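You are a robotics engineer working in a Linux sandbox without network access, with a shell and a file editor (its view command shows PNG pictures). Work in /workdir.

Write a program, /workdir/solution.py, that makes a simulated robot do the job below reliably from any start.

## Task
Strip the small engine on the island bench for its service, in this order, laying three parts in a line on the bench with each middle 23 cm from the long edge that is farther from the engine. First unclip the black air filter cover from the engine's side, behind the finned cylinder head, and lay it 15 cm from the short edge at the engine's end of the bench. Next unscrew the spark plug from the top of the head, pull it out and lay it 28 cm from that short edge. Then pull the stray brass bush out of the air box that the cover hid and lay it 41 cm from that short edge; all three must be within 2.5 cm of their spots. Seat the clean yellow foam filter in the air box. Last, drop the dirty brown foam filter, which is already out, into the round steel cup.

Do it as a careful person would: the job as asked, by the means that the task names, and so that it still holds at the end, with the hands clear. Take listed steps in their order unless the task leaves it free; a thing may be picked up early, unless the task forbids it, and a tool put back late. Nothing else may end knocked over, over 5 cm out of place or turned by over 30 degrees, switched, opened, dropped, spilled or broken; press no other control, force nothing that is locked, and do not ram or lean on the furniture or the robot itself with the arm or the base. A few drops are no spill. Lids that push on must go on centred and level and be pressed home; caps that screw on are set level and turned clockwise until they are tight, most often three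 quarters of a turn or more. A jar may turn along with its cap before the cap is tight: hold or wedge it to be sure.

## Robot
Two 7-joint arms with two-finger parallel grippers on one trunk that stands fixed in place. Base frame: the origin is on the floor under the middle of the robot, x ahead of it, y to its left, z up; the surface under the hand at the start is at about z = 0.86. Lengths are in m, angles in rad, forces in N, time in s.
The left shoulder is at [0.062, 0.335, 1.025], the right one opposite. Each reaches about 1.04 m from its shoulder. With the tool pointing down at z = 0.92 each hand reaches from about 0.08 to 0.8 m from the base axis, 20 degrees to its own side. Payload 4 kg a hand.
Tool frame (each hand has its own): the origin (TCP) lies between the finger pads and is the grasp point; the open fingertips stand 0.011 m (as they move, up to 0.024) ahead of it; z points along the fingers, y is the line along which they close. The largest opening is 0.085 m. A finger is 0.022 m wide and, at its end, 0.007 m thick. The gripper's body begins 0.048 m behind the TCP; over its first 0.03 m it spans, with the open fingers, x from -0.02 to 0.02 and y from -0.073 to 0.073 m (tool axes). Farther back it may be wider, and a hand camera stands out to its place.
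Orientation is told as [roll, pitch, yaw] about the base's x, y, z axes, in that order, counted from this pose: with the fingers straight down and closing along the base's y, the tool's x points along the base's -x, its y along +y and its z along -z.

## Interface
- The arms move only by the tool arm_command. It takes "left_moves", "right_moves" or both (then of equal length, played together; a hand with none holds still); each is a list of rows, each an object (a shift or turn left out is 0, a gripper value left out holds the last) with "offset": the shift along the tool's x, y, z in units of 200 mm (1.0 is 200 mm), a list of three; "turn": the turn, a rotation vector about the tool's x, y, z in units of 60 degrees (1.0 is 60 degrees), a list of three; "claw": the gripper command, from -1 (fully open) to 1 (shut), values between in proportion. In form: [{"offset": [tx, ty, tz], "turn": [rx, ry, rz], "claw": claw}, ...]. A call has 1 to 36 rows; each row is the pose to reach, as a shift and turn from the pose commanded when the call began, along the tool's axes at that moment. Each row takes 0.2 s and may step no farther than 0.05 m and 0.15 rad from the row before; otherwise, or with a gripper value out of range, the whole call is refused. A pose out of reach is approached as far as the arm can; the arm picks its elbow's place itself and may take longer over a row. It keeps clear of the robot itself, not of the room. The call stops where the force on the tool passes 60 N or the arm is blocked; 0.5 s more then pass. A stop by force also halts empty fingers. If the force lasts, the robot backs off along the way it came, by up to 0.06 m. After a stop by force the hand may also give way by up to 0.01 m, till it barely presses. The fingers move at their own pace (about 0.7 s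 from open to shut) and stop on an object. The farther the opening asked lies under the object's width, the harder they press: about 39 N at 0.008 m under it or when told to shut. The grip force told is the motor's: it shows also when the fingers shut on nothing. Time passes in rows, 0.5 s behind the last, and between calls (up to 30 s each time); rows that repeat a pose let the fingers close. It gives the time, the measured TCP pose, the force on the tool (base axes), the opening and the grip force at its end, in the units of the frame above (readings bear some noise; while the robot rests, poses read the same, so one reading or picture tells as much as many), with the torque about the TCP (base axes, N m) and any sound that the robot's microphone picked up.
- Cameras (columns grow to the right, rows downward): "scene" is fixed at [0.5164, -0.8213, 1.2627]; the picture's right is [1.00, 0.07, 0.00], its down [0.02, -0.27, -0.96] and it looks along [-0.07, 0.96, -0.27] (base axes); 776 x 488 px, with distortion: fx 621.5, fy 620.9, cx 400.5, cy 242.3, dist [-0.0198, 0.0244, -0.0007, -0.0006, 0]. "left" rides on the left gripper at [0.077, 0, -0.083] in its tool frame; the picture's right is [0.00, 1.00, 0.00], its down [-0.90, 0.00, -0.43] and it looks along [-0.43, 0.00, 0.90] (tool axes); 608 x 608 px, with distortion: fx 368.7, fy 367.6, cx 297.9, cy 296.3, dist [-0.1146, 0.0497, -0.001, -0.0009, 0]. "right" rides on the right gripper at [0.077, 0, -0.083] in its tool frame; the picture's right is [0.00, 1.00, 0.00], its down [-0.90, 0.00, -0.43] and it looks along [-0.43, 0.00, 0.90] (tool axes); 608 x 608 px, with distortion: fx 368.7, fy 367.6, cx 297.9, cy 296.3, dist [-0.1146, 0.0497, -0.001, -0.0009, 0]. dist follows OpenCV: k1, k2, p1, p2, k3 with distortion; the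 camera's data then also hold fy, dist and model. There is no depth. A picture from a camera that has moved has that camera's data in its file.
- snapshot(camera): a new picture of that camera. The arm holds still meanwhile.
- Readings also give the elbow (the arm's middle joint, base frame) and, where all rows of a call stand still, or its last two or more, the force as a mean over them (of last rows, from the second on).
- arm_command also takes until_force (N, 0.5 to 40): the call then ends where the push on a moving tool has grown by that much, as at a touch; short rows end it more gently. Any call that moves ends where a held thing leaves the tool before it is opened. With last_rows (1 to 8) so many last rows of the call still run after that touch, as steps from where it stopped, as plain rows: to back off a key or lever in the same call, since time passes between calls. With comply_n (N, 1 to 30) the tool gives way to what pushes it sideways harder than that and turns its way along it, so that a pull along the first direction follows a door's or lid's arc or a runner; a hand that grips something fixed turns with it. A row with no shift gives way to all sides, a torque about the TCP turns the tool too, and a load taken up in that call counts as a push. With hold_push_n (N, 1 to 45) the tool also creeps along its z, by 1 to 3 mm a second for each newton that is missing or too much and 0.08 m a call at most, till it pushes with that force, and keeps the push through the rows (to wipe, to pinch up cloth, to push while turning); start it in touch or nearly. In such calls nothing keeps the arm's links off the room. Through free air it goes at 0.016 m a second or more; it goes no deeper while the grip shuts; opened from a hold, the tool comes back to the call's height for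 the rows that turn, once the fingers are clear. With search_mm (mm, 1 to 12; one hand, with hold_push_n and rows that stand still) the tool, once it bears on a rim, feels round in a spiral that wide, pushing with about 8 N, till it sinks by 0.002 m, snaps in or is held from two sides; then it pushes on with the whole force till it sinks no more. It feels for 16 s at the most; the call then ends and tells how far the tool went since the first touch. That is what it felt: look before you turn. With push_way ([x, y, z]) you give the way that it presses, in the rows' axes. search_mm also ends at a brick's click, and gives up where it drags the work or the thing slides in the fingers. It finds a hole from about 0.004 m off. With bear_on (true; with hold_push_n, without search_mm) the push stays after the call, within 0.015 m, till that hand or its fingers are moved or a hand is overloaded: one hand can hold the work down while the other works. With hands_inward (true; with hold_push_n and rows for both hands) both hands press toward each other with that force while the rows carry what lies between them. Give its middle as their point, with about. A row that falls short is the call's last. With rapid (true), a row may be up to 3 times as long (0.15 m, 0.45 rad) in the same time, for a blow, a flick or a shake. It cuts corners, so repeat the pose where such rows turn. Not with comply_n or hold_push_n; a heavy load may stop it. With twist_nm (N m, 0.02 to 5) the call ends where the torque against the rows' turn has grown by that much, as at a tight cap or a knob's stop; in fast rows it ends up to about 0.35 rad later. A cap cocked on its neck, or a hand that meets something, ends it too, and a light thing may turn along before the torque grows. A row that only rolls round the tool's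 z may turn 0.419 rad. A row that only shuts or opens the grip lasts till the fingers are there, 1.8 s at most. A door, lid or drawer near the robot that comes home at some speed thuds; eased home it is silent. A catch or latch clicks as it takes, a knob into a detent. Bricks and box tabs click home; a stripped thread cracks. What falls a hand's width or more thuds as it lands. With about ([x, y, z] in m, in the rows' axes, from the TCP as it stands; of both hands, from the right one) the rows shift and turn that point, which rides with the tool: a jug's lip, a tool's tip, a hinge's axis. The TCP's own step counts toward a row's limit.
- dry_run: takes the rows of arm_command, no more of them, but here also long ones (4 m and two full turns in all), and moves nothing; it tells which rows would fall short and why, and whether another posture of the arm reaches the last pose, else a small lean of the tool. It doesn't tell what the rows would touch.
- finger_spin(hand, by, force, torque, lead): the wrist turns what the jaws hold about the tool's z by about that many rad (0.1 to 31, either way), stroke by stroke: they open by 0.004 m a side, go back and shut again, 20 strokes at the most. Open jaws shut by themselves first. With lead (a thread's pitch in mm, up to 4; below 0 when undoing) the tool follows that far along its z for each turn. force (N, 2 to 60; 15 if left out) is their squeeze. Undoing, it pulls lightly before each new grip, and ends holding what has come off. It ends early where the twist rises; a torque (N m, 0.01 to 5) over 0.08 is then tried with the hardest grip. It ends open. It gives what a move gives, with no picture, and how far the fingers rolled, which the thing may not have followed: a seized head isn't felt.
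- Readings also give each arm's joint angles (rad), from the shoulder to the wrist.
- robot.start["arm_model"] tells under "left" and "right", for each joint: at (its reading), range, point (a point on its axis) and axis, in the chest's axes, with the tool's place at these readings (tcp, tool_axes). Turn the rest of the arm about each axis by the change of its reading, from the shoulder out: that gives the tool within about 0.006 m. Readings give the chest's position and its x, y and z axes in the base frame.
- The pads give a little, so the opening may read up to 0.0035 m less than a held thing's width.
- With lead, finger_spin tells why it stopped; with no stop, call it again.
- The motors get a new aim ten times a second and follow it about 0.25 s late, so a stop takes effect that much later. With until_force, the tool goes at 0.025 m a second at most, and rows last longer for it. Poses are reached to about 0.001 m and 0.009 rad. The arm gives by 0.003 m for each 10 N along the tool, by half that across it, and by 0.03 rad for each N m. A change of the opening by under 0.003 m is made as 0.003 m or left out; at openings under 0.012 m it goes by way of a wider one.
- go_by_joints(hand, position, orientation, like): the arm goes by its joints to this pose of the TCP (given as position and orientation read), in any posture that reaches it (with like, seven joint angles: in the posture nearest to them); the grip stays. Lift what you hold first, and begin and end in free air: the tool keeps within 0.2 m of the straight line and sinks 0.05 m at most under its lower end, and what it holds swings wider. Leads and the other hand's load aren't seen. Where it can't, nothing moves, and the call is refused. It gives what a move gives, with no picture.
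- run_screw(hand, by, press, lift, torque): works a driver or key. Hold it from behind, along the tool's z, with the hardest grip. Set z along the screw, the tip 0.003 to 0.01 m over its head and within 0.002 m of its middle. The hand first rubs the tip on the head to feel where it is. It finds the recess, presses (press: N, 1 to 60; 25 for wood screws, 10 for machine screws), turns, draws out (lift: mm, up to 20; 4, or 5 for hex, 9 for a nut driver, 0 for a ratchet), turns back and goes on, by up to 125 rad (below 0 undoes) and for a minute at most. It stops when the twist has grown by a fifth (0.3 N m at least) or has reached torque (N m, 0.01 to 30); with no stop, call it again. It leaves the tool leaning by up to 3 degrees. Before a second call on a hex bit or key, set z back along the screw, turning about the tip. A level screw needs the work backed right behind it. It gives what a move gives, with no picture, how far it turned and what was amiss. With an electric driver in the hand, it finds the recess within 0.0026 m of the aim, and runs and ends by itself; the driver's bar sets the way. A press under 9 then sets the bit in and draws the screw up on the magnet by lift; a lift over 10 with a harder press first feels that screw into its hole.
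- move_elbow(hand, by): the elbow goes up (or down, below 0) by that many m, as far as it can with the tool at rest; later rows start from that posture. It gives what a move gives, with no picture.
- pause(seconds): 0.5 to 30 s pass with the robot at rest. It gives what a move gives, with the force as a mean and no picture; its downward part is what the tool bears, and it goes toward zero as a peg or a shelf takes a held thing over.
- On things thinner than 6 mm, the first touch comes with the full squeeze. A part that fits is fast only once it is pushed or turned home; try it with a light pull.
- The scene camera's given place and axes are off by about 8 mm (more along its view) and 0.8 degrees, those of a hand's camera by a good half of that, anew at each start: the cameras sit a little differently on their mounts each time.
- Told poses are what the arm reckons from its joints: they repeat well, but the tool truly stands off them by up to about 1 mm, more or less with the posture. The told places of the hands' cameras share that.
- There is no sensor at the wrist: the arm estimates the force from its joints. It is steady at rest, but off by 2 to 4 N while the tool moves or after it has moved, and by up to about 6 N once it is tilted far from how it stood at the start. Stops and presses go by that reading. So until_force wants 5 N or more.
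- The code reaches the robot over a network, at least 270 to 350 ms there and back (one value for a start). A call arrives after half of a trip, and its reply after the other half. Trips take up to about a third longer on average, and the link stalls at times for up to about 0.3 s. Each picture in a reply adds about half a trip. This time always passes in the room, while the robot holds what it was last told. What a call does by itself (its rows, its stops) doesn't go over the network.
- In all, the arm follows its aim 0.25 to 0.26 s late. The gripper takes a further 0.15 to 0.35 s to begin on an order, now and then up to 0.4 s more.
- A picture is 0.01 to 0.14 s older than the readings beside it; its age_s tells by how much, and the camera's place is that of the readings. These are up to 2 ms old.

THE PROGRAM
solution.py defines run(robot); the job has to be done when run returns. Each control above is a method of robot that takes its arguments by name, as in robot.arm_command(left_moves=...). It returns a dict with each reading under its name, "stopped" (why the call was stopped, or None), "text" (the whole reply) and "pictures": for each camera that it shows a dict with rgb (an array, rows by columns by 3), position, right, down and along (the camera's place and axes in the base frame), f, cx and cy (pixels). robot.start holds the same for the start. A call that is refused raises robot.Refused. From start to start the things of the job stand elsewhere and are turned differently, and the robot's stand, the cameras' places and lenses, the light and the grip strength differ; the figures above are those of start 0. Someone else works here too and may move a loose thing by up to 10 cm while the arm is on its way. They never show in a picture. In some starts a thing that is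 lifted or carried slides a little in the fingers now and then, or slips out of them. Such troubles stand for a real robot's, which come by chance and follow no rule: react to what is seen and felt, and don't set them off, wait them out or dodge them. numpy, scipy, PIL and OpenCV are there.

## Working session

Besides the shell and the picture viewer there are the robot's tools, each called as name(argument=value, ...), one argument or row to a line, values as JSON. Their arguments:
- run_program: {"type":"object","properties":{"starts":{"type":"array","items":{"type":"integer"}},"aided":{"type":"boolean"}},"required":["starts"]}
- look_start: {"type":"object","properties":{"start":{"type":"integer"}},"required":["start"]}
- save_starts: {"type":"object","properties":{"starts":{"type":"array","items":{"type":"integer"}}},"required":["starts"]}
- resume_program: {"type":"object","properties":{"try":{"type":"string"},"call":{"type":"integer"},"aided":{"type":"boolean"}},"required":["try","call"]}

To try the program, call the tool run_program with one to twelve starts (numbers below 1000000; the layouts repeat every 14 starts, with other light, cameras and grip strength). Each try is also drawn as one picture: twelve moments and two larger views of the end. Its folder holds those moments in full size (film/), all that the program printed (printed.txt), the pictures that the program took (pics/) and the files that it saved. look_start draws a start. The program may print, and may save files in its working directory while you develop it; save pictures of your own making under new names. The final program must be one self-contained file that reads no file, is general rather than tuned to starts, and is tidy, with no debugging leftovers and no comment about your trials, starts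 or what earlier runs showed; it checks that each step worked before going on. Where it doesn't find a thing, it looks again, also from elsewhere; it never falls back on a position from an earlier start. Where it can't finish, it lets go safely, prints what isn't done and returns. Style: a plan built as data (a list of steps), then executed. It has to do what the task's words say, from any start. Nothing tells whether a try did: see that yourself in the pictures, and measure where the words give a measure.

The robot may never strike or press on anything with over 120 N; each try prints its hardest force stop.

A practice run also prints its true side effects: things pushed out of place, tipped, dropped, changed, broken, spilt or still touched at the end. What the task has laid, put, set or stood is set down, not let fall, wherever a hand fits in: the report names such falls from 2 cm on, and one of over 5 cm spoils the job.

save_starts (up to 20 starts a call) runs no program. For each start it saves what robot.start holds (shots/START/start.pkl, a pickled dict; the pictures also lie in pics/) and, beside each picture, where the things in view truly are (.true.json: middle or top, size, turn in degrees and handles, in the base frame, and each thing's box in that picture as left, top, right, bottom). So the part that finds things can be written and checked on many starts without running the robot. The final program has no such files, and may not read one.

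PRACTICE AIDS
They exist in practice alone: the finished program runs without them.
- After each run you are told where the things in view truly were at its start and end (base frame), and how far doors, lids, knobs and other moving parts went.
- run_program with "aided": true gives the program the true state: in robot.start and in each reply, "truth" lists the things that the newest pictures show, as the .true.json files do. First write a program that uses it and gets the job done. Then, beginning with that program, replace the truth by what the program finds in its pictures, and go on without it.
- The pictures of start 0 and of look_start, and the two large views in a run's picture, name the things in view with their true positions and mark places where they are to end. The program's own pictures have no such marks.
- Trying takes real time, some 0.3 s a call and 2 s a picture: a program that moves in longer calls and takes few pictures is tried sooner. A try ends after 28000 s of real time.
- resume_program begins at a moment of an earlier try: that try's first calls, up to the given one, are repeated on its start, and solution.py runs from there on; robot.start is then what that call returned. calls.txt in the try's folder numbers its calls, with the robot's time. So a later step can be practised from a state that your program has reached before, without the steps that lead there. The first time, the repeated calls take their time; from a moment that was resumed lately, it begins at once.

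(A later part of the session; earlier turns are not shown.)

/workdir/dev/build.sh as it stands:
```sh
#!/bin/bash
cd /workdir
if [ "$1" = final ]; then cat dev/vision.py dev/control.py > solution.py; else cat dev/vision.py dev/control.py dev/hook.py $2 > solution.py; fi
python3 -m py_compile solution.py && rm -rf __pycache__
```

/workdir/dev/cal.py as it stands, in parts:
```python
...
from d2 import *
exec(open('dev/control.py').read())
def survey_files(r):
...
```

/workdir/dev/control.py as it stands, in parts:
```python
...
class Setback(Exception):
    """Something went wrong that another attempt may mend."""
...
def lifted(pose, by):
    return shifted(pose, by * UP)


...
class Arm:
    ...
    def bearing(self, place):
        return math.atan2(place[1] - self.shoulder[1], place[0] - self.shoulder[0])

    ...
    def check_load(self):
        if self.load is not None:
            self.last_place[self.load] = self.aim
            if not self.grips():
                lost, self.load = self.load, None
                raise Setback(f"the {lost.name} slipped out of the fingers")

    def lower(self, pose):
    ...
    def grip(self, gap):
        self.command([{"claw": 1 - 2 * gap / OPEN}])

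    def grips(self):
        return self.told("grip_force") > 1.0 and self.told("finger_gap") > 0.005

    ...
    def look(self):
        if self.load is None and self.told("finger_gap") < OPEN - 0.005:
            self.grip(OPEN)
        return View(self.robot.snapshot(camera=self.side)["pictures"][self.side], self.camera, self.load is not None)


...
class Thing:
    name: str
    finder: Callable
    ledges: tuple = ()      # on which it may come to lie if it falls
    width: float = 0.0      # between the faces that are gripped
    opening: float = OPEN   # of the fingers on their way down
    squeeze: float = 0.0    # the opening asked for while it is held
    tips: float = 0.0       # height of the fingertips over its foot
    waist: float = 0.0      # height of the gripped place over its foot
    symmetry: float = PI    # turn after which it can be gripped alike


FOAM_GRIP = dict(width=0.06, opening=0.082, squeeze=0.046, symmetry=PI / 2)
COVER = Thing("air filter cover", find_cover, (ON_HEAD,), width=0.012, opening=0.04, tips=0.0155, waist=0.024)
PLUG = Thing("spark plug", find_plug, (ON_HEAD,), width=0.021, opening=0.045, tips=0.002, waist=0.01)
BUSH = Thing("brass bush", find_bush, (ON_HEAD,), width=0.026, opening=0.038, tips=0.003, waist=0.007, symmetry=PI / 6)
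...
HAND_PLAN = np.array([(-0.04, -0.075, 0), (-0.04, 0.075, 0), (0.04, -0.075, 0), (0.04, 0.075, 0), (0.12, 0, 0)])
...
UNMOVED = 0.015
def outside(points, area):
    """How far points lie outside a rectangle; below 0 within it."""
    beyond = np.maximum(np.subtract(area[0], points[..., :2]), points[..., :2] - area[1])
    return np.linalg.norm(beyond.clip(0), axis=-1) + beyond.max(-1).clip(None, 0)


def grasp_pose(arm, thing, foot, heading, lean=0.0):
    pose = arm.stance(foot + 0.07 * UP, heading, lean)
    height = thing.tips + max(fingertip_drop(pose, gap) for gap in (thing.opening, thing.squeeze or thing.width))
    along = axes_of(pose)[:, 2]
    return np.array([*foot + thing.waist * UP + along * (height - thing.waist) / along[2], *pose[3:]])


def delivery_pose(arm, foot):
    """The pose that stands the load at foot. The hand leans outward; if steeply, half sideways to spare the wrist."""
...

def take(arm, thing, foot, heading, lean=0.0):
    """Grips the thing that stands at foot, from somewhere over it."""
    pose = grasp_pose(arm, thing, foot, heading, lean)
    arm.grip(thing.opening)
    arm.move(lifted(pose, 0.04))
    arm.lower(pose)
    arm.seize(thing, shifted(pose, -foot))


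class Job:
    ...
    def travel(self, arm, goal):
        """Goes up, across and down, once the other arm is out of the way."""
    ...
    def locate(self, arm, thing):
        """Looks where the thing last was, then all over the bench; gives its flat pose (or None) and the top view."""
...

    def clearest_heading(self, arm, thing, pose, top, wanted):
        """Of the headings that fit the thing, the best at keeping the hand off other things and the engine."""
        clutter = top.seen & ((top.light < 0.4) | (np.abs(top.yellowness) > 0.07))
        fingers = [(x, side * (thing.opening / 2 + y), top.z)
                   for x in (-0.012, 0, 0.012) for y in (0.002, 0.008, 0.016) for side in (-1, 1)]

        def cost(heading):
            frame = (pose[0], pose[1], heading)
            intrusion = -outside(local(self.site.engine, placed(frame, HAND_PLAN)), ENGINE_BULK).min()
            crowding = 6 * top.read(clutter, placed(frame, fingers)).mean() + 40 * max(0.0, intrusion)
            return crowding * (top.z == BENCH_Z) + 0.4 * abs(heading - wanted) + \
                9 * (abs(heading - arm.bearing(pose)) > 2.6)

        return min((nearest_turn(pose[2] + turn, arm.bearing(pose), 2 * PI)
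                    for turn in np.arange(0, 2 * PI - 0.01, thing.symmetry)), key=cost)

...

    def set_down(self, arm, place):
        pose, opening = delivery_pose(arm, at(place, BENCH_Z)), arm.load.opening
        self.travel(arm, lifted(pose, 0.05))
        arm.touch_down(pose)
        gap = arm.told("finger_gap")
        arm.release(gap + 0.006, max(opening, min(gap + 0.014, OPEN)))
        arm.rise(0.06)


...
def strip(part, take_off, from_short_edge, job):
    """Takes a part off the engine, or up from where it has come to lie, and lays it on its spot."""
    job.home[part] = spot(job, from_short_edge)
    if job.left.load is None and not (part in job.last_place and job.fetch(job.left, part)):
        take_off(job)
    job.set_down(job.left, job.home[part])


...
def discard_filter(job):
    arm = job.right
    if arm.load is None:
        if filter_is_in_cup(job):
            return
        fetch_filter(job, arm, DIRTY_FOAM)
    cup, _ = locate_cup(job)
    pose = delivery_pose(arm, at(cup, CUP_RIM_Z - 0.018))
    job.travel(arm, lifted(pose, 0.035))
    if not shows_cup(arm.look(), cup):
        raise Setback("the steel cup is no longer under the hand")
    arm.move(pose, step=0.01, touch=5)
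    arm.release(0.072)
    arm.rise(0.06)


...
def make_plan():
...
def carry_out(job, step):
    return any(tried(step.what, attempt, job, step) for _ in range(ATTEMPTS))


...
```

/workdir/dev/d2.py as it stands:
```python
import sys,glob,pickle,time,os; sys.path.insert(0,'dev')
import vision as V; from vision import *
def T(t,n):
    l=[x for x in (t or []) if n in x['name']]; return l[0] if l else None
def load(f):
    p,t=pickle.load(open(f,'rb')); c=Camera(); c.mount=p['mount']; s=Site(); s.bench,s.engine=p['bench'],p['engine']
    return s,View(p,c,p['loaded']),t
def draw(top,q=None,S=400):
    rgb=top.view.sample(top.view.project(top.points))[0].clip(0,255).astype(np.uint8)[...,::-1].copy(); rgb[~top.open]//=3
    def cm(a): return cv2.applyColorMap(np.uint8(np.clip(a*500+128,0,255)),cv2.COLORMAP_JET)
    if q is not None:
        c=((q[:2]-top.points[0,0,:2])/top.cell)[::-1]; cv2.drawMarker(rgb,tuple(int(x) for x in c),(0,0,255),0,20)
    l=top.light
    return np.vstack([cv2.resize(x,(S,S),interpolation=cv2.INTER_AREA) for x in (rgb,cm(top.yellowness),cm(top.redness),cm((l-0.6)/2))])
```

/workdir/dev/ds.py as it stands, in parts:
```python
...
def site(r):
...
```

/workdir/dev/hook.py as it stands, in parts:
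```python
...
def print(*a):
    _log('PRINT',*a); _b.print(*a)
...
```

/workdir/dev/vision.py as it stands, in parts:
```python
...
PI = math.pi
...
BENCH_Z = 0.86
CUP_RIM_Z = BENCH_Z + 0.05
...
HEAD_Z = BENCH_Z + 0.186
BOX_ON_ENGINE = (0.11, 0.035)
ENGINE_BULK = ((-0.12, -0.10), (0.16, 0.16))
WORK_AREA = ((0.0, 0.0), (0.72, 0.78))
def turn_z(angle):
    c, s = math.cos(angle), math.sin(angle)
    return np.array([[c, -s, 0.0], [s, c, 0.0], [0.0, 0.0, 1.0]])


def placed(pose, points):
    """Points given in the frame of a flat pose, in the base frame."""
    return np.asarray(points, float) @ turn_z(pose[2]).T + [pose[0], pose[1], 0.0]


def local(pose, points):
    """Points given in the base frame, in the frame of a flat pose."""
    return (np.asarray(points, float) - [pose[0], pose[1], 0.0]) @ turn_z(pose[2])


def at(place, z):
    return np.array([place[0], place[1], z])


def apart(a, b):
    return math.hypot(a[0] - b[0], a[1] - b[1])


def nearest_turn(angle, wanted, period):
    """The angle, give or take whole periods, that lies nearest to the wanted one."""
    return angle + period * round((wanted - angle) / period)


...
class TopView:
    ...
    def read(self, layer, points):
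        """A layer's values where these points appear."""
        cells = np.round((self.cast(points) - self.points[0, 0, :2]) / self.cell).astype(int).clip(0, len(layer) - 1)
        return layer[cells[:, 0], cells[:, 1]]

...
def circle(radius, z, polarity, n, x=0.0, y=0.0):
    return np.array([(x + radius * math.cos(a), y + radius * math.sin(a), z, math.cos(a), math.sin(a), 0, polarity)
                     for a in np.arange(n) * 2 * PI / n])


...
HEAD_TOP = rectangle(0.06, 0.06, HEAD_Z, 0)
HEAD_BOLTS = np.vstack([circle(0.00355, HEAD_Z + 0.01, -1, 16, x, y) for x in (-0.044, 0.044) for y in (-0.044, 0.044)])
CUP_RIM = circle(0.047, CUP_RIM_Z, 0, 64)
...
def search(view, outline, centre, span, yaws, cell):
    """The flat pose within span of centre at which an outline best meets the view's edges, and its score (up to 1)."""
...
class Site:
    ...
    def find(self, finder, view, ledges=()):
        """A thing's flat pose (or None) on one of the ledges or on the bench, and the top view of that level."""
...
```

```bash
cd /workdir && cat > dev/s.sh <<'E'
#!/bin/bash
# s.sh run from to name  -- short log with the truth of one thing
python3 - "$@" <<'P'
import sys,re
run,a,b,name=sys.argv[1],int(sys.argv[2]),int(sys.argv[3]),sys.argv[4]; last=0
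for l in open(f'/workdir/runs/{run}/log.txt'):
    w=l.split()
    if w[0].isdigit(): last=int(w[0])
    if not a<=last<=b: continue
    if w[0]=='PRINT': print('  PRINT',l.split(':')[-1].strip()[:80]); continue
    if 'SNAP' in l or w[1]=='truth':
        m=re.search(r"\('[^']*"+name+r"[^']*', (\[[^]]*\]), ([^)]*)\)",l); print('  ',w[0],'SNAP' if 'SNAP' in l else 'truth',m.groups() if m else '-'); continue
    m=re.match(r'(\d+) (\S+) ([lr]) t ([\d.]+) (\[.*?\]) (\[.*?\]) F (\[.*?\]) gap (\S+) (\S+) q (\[.*?\]) E \[.*?\](.*)',l)
    if m:
        f=lambda s,n:' '.join(f'{x:.{n}f}' for x in eval(s))
        print(m[1],'/'.join(m[2].split('/')[-3:]),m[3],f(m[5],3),'|',f(m[6],2),'| F',f(m[7],0),'| g',m[8],m[9],('| q '+f(m[10],1)) if len(sys.argv)>5 else '',re.sub(r'stopped in row (\d+) \(\w+ hand\)',r'STOP\1',m[11]).strip()[:60])
P
E
chmod +x dev/s.sh; grep -n "discard_filter/travel/move" runs/016_start139/log.txt | cut -c1-30; dev/s.sh 016_start139 134 146 "steel" q
```

```text
150:137 discard_filter/travel/
   134 SNAP ('[0.554, -0.183, 0.885]', '0')
   135 truth ('[0.554, -0.183, 0.885]', '0')
135 look_at/travel/move r 0.479 -0.208 1.058 | -0.00 0.15 -2.85 | F 1 1 1 | g 0.0471 3.3 | q 0.5 0.2 0.3 1.6 -0.1 1.2 0.1 
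   136 SNAP ('[0.554, -0.183, 0.885]', '0')
   137 truth ('[0.554, -0.183, 0.885]', '0')
137 discard_filter/travel/move r 0.554 -0.186 0.956 | -0.02 0.05 -3.13 | F -1 -0 -0 | g 0.0471 2.9 | q 0.5 0.5 0.4 1.5 -0.2 1.1 -0.1 
   138 SNAP ('[0.554, -0.183, 0.885]', '0')
   139 truth ('[0.554, -0.183, 0.885]', '0')
139 discard_filter/move r 0.553 -0.186 0.920 | -0.02 0.05 -3.13 | F -0 0 1 | g 0.0471 2.8 | q 0.5 0.6 0.4 1.5 -0.2 1.0 -0.1 
140 discard_filter/release/grip r 0.553 -0.186 0.921 | -0.01 0.06 -3.13 | F -1 -0 -0 | g 0.0716 0.1 | q 0.5 0.6 0.4 1.5 -0.2 1.0 -0.1 
141 discard_filter/rise/move r 0.553 -0.186 0.980 | -0.01 0.06 -3.13 | F 2 -2 -2 | g 0.0716 0.0 | q 0.5 0.5 0.4 1.4 -0.2 1.2 -0.1 
142 look_at/travel/move r 0.478 -0.208 1.057 | 0.00 0.15 -2.84 | F 0 -0 -2 | g 0.0716 0.0 | q 0.5 0.2 0.3 1.6 -0.1 1.2 0.1 
143 look_at/look/grip r 0.479 -0.208 1.057 | 0.00 0.15 -2.85 | F -0 -0 -2 | g 0.0865 0.1 | q 0.5 0.2 0.3 1.6 -0.1 1.2 0.1 
   144 SNAP ('[0.483, -0.207, 1.027]', '6')
145 look_at/travel/move r 0.447 -0.189 1.058 | 0.00 0.15 -2.78 | F 1 -1 -1 | g 0.0865 0.0 | q 0.6 0.1 0.3 1.7 -0.1 1.2 0.1 
   146 SNAP ('[0.451, -0.188, 1.027]', '6')
```

```bash
cd /workdir && dev/s.sh 016_start131 70 84 "spark"
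```

```text
70 strip/remove_plug/move l 0.517 0.313 1.078 | 0.00 -0.70 1.04 | F 1 1 -1 | g 0.0365 0.1  
71 remove_plug/seize/grip l 0.516 0.312 1.077 | 0.00 -0.70 1.04 | F 2 1 -1 | g 0.0208 29.2  
   72 truth -
72 remove_plug/rise/move l 0.516 0.312 1.101 | 0.00 -0.70 1.04 | F 1 0 -2 | g 0.0 21.8  STOP5: the held thing left the tool; the commanded pose is n
  PRINT the spark plug slipped out of the fingers
73 back_off/move l 0.516 0.312 1.131 | 0.00 -0.70 1.04 | F 1 0 -1 | g 0.0 21.2  
74 look_at/travel/move l 0.438 0.316 1.132 | -0.00 0.15 3.10 | F 1 1 0 | g 0.0 21.3  
75 look_at/look/grip l 0.438 0.316 1.131 | -0.00 0.15 3.09 | F 1 -0 -1 | g 0.0851 0.0  
   76 SNAP -
77 fetch/travel/move l 0.505 0.282 1.151 | 0.00 0.00 -2.04 | F -1 1 0 | g 0.0851 0.1  
   78 SNAP -
79 fetch/take/grip l 0.505 0.282 1.151 | 0.00 0.00 -2.04 | F -0 1 0 | g 0.0451 0.1  
80 fetch/take/move l 0.504 0.280 1.112 | -0.00 -0.00 -2.04 | F 1 0 1 | g 0.0451 0.1  
81 take/lower/move l 0.505 0.280 1.077 | -0.00 -0.00 -2.04 | F 1 0 2 | g 0.0451 0.1  STOP5: the force on the tool changed by as much as was asked
  PRINT something is in the hand's way
82 back_off/move l 0.504 0.281 1.132 | -0.00 -0.00 -2.04 | F -0 -0 0 | g 0.0451 0.0  
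83 look_at/travel/move l 0.426 0.290 1.131 | -0.00 0.15 3.02 | F 1 -0 0 | g 0.0451 0.1  
84 look_at/look/grip l 0.426 0.290 1.131 | 0.00 0.15 3.02 | F 1 -0 -0 | g 0.0851 0.0  
```

```bash
cd /workdir && python3 - <<'E'
p='dev/control.py'; s=open(p).read()
def rep(a,b):
    global s
    assert s.count(a)==1,(s.count(a),a); s=s.replace(a,b)
rep("pose = delivery_pose(arm, at(cup, CUP_RIM_Z - 0.018))","pose = delivery_pose(arm, at(cup, CUP_RIM_Z - 0.007))  # any deeper, the opening fingers would jam in the cup")
a=s.index("    def clearest_heading"); b=s.index("    def set_down")
s=s[:a]+'''    def clearest_grip(self, arm, thing, pose, top, wanted):
        """The heading, and the shift along it, that best keep the hand off other things, the engine and its bolts."""
        clutter = top.seen & ((top.light < 0.4) | (np.abs(top.yellowness) > 0.07))
        sweep = np.linspace(thing.width / 2 + 0.006, thing.opening / 2 + 0.014, 4)

        def cost(grip):
            heading, shift = grip
            frame = (pose[0], pose[1], heading)
            fingers = placed(frame, [(shift + x, y, top.z) for x in (-0.012, 0, 0.012) for y in (*sweep, *-sweep)])
            if top.z == BENCH_Z:
                intrusion = -outside(local(self.site.engine, placed(frame, HAND_PLAN)), ENGINE_BULK).min()
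                crowding = 6 * top.read(clutter, fingers).mean() + 40 * max(0.0, intrusion)
            else:
                from_bolts = np.linalg.norm(np.abs(local(self.site.engine, fingers)[:, :2]) - BOLT_OFFSET, axis=1)
                crowding = 100 * (0.016 - from_bolts).clip(0).sum()
            return crowding + 20 * abs(shift) + 0.4 * abs(heading - wanted) + \\
                9 * (abs(heading - arm.bearing(pose)) > 2.6)

        return min(((nearest_turn(pose[2] + turn, arm.bearing(pose), 2 * PI), shift)
                    for turn in np.arange(0, 2 * PI - 0.01, thing.symmetry)
                    for shift in np.unique(np.linspace(-thing.play, thing.play, 9))), key=cost)

    def fetch(self, arm, thing, heading=None):
        """Picks up a loose thing, after a last look from close over it; gives False if it is nowhere."""
        pose, top = self.locate(arm, thing)
        for _ in range(3):
            if pose is None:
                return False
            heading, _ = self.clearest_grip(arm, thing, pose, top, arm.bearing(pose) if heading is None else heading)
            self.travel(arm, lifted(grasp_pose(arm, thing, at(pose, top.z), heading), 0.08))
            expected, level = pose, top.z
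            pose, top = self.find(thing, arm.look())
            if pose is None:
                pose, top = self.locate(arm, thing)
            if pose is not None and top.z == level and apart(pose, expected) < UNMOVED:
                self.home.setdefault(thing, pose)
                heading, shift = self.clearest_grip(arm, thing, pose, top, heading)
                take(arm, thing, at(pose, top.z), heading, shift=shift)
                return True
        raise Setback(f"the {thing.name} is not where it was")

'''+s[b:]
rep('''def take(arm, thing, foot, heading, lean=0.0):
    """Grips the thing that stands at foot, from somewhere over it."""
    pose = grasp_pose(arm, thing, foot, heading, lean)
''','''def take(arm, thing, foot, heading, lean=0.0, shift=0.0):
    """Grips the thing that stands at foot, from somewhere over it."""
    pose = grasp_pose(arm, thing, foot + turn_z(heading) @ [shift, 0.0, 0.0], heading, lean)
''')
rep('''    symmetry: float = PI    # turn after which it can be gripped alike
''','''    symmetry: float = PI    # turn after which it can be gripped alike
    play: float = 0.0       # how far off its middle, lengthwise, it may be gripped
''')
rep("width=0.021, opening=0.045, tips=0.002, waist=0.01)","width=0.021, opening=0.038, tips=0.002, waist=0.01, play=0.02)")
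open(p,'w').write(s)
p='dev/vision.py'; s=open(p).read()
rep('''HEAD_BOLTS = np.vstack([circle(0.00355, HEAD_Z + 0.01, -1, 16, x, y) for x in (-0.044, 0.044) for y in (-0.044, 0.044)])''',
'''HEAD_BOLTS = np.vstack([circle(0.00355, HEAD_Z + 0.01, -1, 16, x * BOLT_OFFSET, y * BOLT_OFFSET)
                        for x in (-1, 1) for y in (-1, 1)])''')
rep("BOX_ON_ENGINE = (0.11, 0.035)\n","BOLT_OFFSET = 0.044\nBOX_ON_ENGINE = (0.11, 0.035)\n")
open(p,'w').write(s)
E
grep -n PRINT runs/016_start142/log.txt | cut -c1-20; awk '/PRINT/{print last} {last=$1}' runs/016_start142/log.txt | tr '\n' ' '; dev/s.sh 016_start142 26 50 "air filte" | grep -v "grip l" | cut -c1-130
```

```text
28:PRINT unclip the 
80:PRINT unclip the 
177:PRINT pull out t
267:PRINT The job is
26 73 164 244    26 truth ('[0.63, 0.354, 1.058]', '0')
26 unclip_cover/rise/move l 0.629 0.354 1.081 | 0.00 0.00 -3.14 | F 1 0 -0 | g 0.012 0.3  ['heard: pop']
  PRINT the air filter cover slipped out of the fingers
27 back_off/move l 0.629 0.354 1.131 | -0.01 0.04 -3.14 | F 2 0 -0 | g 0.012 29.8  
28 look_at/travel/move l 0.558 0.352 1.132 | -0.00 0.18 -3.09 | F 20 2 -2 | g 0.0123 29.7  
   30 SNAP ('[0.604, 0.353, 1.047]', '43')
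31 look_at/travel/move l 0.536 0.340 1.131 | 0.00 0.14 -3.14 | F 3 2 0 | g 0.0848 0.1  
   32 SNAP ('[0.604, 0.353, 1.047]', '43')
33 look_at/travel/move l 0.673 0.341 1.129 | 0.00 0.44 -3.14 | F 2 2 1 | g 0.0848 0.0  
   34 SNAP ('[0.604, 0.353, 1.047]', '43')
35 look_at/travel/move l 0.543 0.186 1.131 | -0.00 0.15 2.84 | F 1 1 1 | g 0.0848 0.1  
   36 SNAP ('[0.604, 0.353, 1.047]', '43')
37 look_at/travel/move l 0.349 0.340 1.132 | 0.00 0.15 -3.13 | F 2 1 1 | g 0.0848 0.1  
   38 SNAP ('[0.604, 0.353, 1.047]', '43')
39 look_at/travel/move l 0.669 0.195 1.130 | 0.01 0.51 2.92 | F 2 2 1 | g 0.0848 0.1  
   40 SNAP ('[0.604, 0.353, 1.047]', '43')
41 look_at/travel/move l 0.358 0.195 1.131 | 0.00 0.15 2.71 | F 2 1 1 | g 0.0848 0.1  
   42 SNAP ('[0.604, 0.353, 1.047]', '43')
43 look_at/travel/move l 0.548 0.044 1.056 | 0.00 0.17 2.61 | F 1 1 1 | g 0.0848 0.1  
   44 SNAP ('[0.604, 0.353, 1.047]', '43')
45 look_at/travel/move l 0.659 0.069 0.996 | -0.00 0.65 2.72 | F 1 1 -1 | g 0.0848 0.1  
   46 SNAP ('[0.604, 0.353, 1.047]', '43')
47 look_at/travel/move l 0.371 0.053 1.056 | 0.00 0.15 2.41 | F 1 1 2 | g 0.0848 0.0  
   48 SNAP ('[0.604, 0.353, 1.047]', '43')
49 look_at/travel/move l 0.522 -0.072 1.029 | 0.00 0.43 2.42 | F 1 1 0 | g 0.0848 0.0  
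   50 SNAP ('[0.604, 0.353, 1.047]', '43')
```

```bash
cd /workdir && python3 - <<'E'
p='dev/control.py'; s=open(p).read()
def rep(a,b):
    global s
    assert s.count(a)==1,(s.count(a),a); s=s.replace(a,b)
rep('''            self.last_place[self.load] = self.aim
            if not self.grips():
''','''            self.last_place[self.load] = self.aim
            if not self.grips():
                self.grip(self.load.squeeze)  # the squeeze may have eased only for a moment
            if not self.grips():
''')
open(p,'w').write(s)
E
python3 - <<'E'
import re,glob,numpy as np
A=[];B=[]
for f in glob.glob('/workdir/runs/0*/log.txt'):
    for l in open(f):
        m=re.search(r'^(\d+) (\S+) [lr] t .* gap (\S+) (\S+)',l)
        if m:
            g,F=float(m[3]),float(m[4])
            if 0.044<g<0.05 and ('seat' in m[2] or 'discard' in m[2]): A.append((F,g,f[14:26],m[1]))
            elif g>0.06: B.append(F)
A.sort(); print(len(A),A[:14]); print(np.percentile([a[0] for a in A],[5,25,50,95]), np.percentile(B,[50,99,100]))
E
cat > /tmp/extra.py <<'E'

def _run(robot):
    job=Job(robot); plan=make_plan(); carry_out(job,plan[0]); job.last_place[PLUG]=job.site.engine.copy()
    print(carry_out(job,plan[2]))
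E
dev/build.sh dev /tmp/extra.py
```

```text
372 [(0.0, 0.0453, '010_start118', '186'), (0.0, 0.0453, '010_start118', '188'), (0.0, 0.0456, '009_start112', '123'), (0.0, 0.0456, '009_start112', '126'), (0.0, 0.0456, '010_start119', '169'), (0.0, 0.0456, '010_start119', '172'), (0.0, 0.0459, '010_start119', '220'), (0.0, 0.046, '009_start110', '173'), (0.0, 0.046, '009_start111', '117'), (0.0, 0.046, '009_start111', '119'), (0.0, 0.046, '009_start111', '155'), (0.0, 0.046, '009_start112', '171'), (0.0, 0.0461, '009_start115', '175'), (0.0, 0.0464, '009_start115', '130')]
[0.  2.  2.5 4.2] [0.1 0.2 1.9]
```

resume_program(
  try="016_start131",
  call=75,
  aided=true,
)

```text
start 131: the program ran to its end; ended at 514 s after 178 calls; force stops 0; side effects: old plug was dropped, not set down; sooty spark plug was let fall 22 cm into its place; picture: runs/017_start131/film.png
truly, at the start (base frame, m): air filter cover middle [0.63, 0.355, 1.036], turned 0.0 degrees; island bench top top [1.1, 0.12, 0.86], turned 0.0 degrees; sooty spark plug middle [0.52, 0.32, 1.067], turned 0.0 degrees; new foam air filter middle [0.42, 0.1, 0.872]; engine air box top [0.63, 0.355, 0.989], turned 0.0 degrees; dirty foam air filter middle [0.82, -0.15, 0.872]; steel parts cup middle [0.447, -0.206, 0.885], turned -162.0 degrees; back left head bolt middle [0.476, 0.364, 1.051], turned to 240.0 degrees (shut 0.0, open 240.0); front left head bolt middle [0.476, 0.276, 1.051], turned to 150.0 degrees (shut 0.0, open 240.0); front right head bolt middle [0.564, 0.276, 1.051], turned to 150.0 degrees (shut 0.0, open 240.0); back right head bolt middle [0.564, 0.364, 1.051], turned to 240.0 degrees (shut 0.0, open 240.0)
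truly, at the end (base frame, m): air filter cover middle [0.45, -0.05, 0.876], turned 0.0 degrees; sooty spark plug middle [0.487, 0.07, 0.87], turned 160.0 degrees; new foam air filter middle [0.471, 0.068, 0.889]; engine air box top [0.63, 0.355, 0.989], turned 0.0 degrees; dirty foam air filter middle [0.82, -0.15, 0.872]; steel parts cup middle [0.447, -0.206, 0.885], turned -162.0 degrees; front left head bolt middle [0.476, 0.276, 1.051], turned to 150.0 degrees (shut 0.0, open 240.0); back left head bolt middle [0.476, 0.364, 1.051], turned to 240.0 degrees (shut 0.0, open 240.0); front right head bolt middle [0.564, 0.276, 1.051], turned to 150.0 degrees (shut 0.0, open 240.0); back right head bolt middle [0.564, 0.364, 1.051], turned to 240.0 degrees (shut 0.0, open 240.0); oil filler cap middle [0.608, 0.265, 0.991], turned 0.0 degrees; engine flywheel middle [0.428, 0.32, 0.937], turned to 0.0 degrees (shut 0.0, open 360.0); hex nut middle [0.34, 0.255, 0.868], turned 180.0 degrees; nut bin middle [0.34, 0.22, 0.88], turned 180.0 degrees; hex nut middle [0.34, 0.222, 0.868], turned -160.0 degrees; hex nut middle [0.34, 0.189, 0.868], turned -140.0 degrees
truly, parts that move: back left head bolt turns from 0 (shut) to 240 (open) degrees: 240 at the start, 240 to 240 on the way, 240 at the end; front left head bolt turns from 0 (shut) to 240 (open) degrees: 150 at the start, 150 to 150 on the way, 150 at the end; front right head bolt turns from 0 (shut) to 240 (open) degrees: 150 at the start, 150 to 150 on the way, 150 at the end; back right head bolt turns from 0 (shut) to 240 (open) degrees: 240 at the start, 240 to 240 on the way, 240 at the end; engine flywheel turns from 0 (shut) to 360 (open) degrees: 0 at the start, 0 to 0 on the way, 0 at the end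; front left wheel nut turns from 0 (shut) to 240 (open) degrees: 150 at the start, 150 to 150 on the way, 150 at the end; back left wheel nut turns from 0 (shut) to 240 (open) degrees: 240 at the start, 240 to 240 on the way, 240 at the end; grease gun lever turns from 0 (shut) to 14 (open) degrees: -0 at the start, -0 to -0 on the way, -0 at the end
unscrew the spark plug and lay it on its spot: the spark plug slipped out of the fingers
unscrew the spark plug and lay it on its spot: the fingers missed the spark plug
unscrew the spark plug and lay it on its spot: the fingers missed the spark plug
unscrew the spark plug and lay it on its spot: the fingers missed the spark plug
unscrew the spark plug and lay it on its spot: the fingers missed the spark plug
unscrew the spark plug and lay it on its spot: the fingers missed the spark plug
False
```

```bash
cd /workdir && dev/s.sh 017_start131 20 38 "spark" | cut -c1-140; python3 - <<'E'
import sys; sys.path.insert(0,'dev')
from d2 import *
fs=[f for f in sorted(glob.glob('runs/017_start131/*_l.pkl')) if int(f[-9:-6])>19][:5]; print(fs)
cv2.imwrite('z.png',np.hstack([cv2.resize(np.array(pickle.load(open(f,'rb'))[0]['rgb'])[...,::-1],(330,330),interpolation=cv2.INTER_AREA) for f in fs]))
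E
```

```text
   20 SNAP -
21 fetch/travel/move l 0.505 0.281 1.151 | -0.00 0.00 -2.04 | F -0 -0 0 | g 0.0851 0.1  
   22 SNAP -
23 fetch/take/grip l 0.505 0.281 1.151 | -0.00 0.00 -2.05 | F 0 0 0 | g 0.0384 0.0  
24 fetch/take/move l 0.511 0.293 1.111 | -0.00 0.00 -2.05 | F -1 -1 0 | g 0.0384 0.0  
25 take/lower/move l 0.511 0.293 1.071 | -0.00 0.00 -2.05 | F -1 -1 1 | g 0.0384 0.1  
26 take/seize/grip l 0.511 0.292 1.071 | -0.00 0.00 -2.04 | F 0 -1 1 | g 0.0237 30.0  
   27 truth -
27 set_down/travel/move l 0.541 0.165 1.130 | 0.00 0.00 -2.04 | F -0 -0 -0 | g 0.0 23.9  STOP8: the held thing left the tool; the commanded 
28 move/check_load/grip l 0.541 0.165 1.130 | 0.01 0.00 -2.04 | F -0 -0 -0 | g 0.0 24.6  
  PRINT the spark plug slipped out of the fingers
29 back_off/move l 0.541 0.165 1.132 | 0.01 0.00 -2.04 | F 0 -0 0 | g 0.0 24.6  
30 look_at/travel/move l 0.467 0.191 1.131 | 0.00 0.15 2.80 | F -0 -1 -1 | g 0.0 24.0  
31 look_at/look/grip l 0.467 0.191 1.131 | 0.00 0.15 2.81 | F -0 -1 -1 | g 0.0851 0.0  
   32 SNAP -
33 look_at/travel/move l 0.546 0.184 1.131 | 0.00 0.15 2.84 | F -0 0 -0 | g 0.0851 0.0  
   34 SNAP -
35 look_at/travel/move l 0.358 0.194 1.131 | -0.01 0.15 2.71 | F 0 -1 -0 | g 0.0851 0.2  
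   36 SNAP -
37 look_at/travel/move l 0.550 0.042 1.056 | 0.00 0.17 2.62 | F -1 0 1 | g 0.0851 0.1  
   38 SNAP -
['runs/017_start131/020_l.pkl', 'runs/017_start131/022_l.pkl', 'runs/017_start131/032_l.pkl', 'runs/017_start131/034_l.pkl', 'runs/017_start131/036_l.pkl']
```

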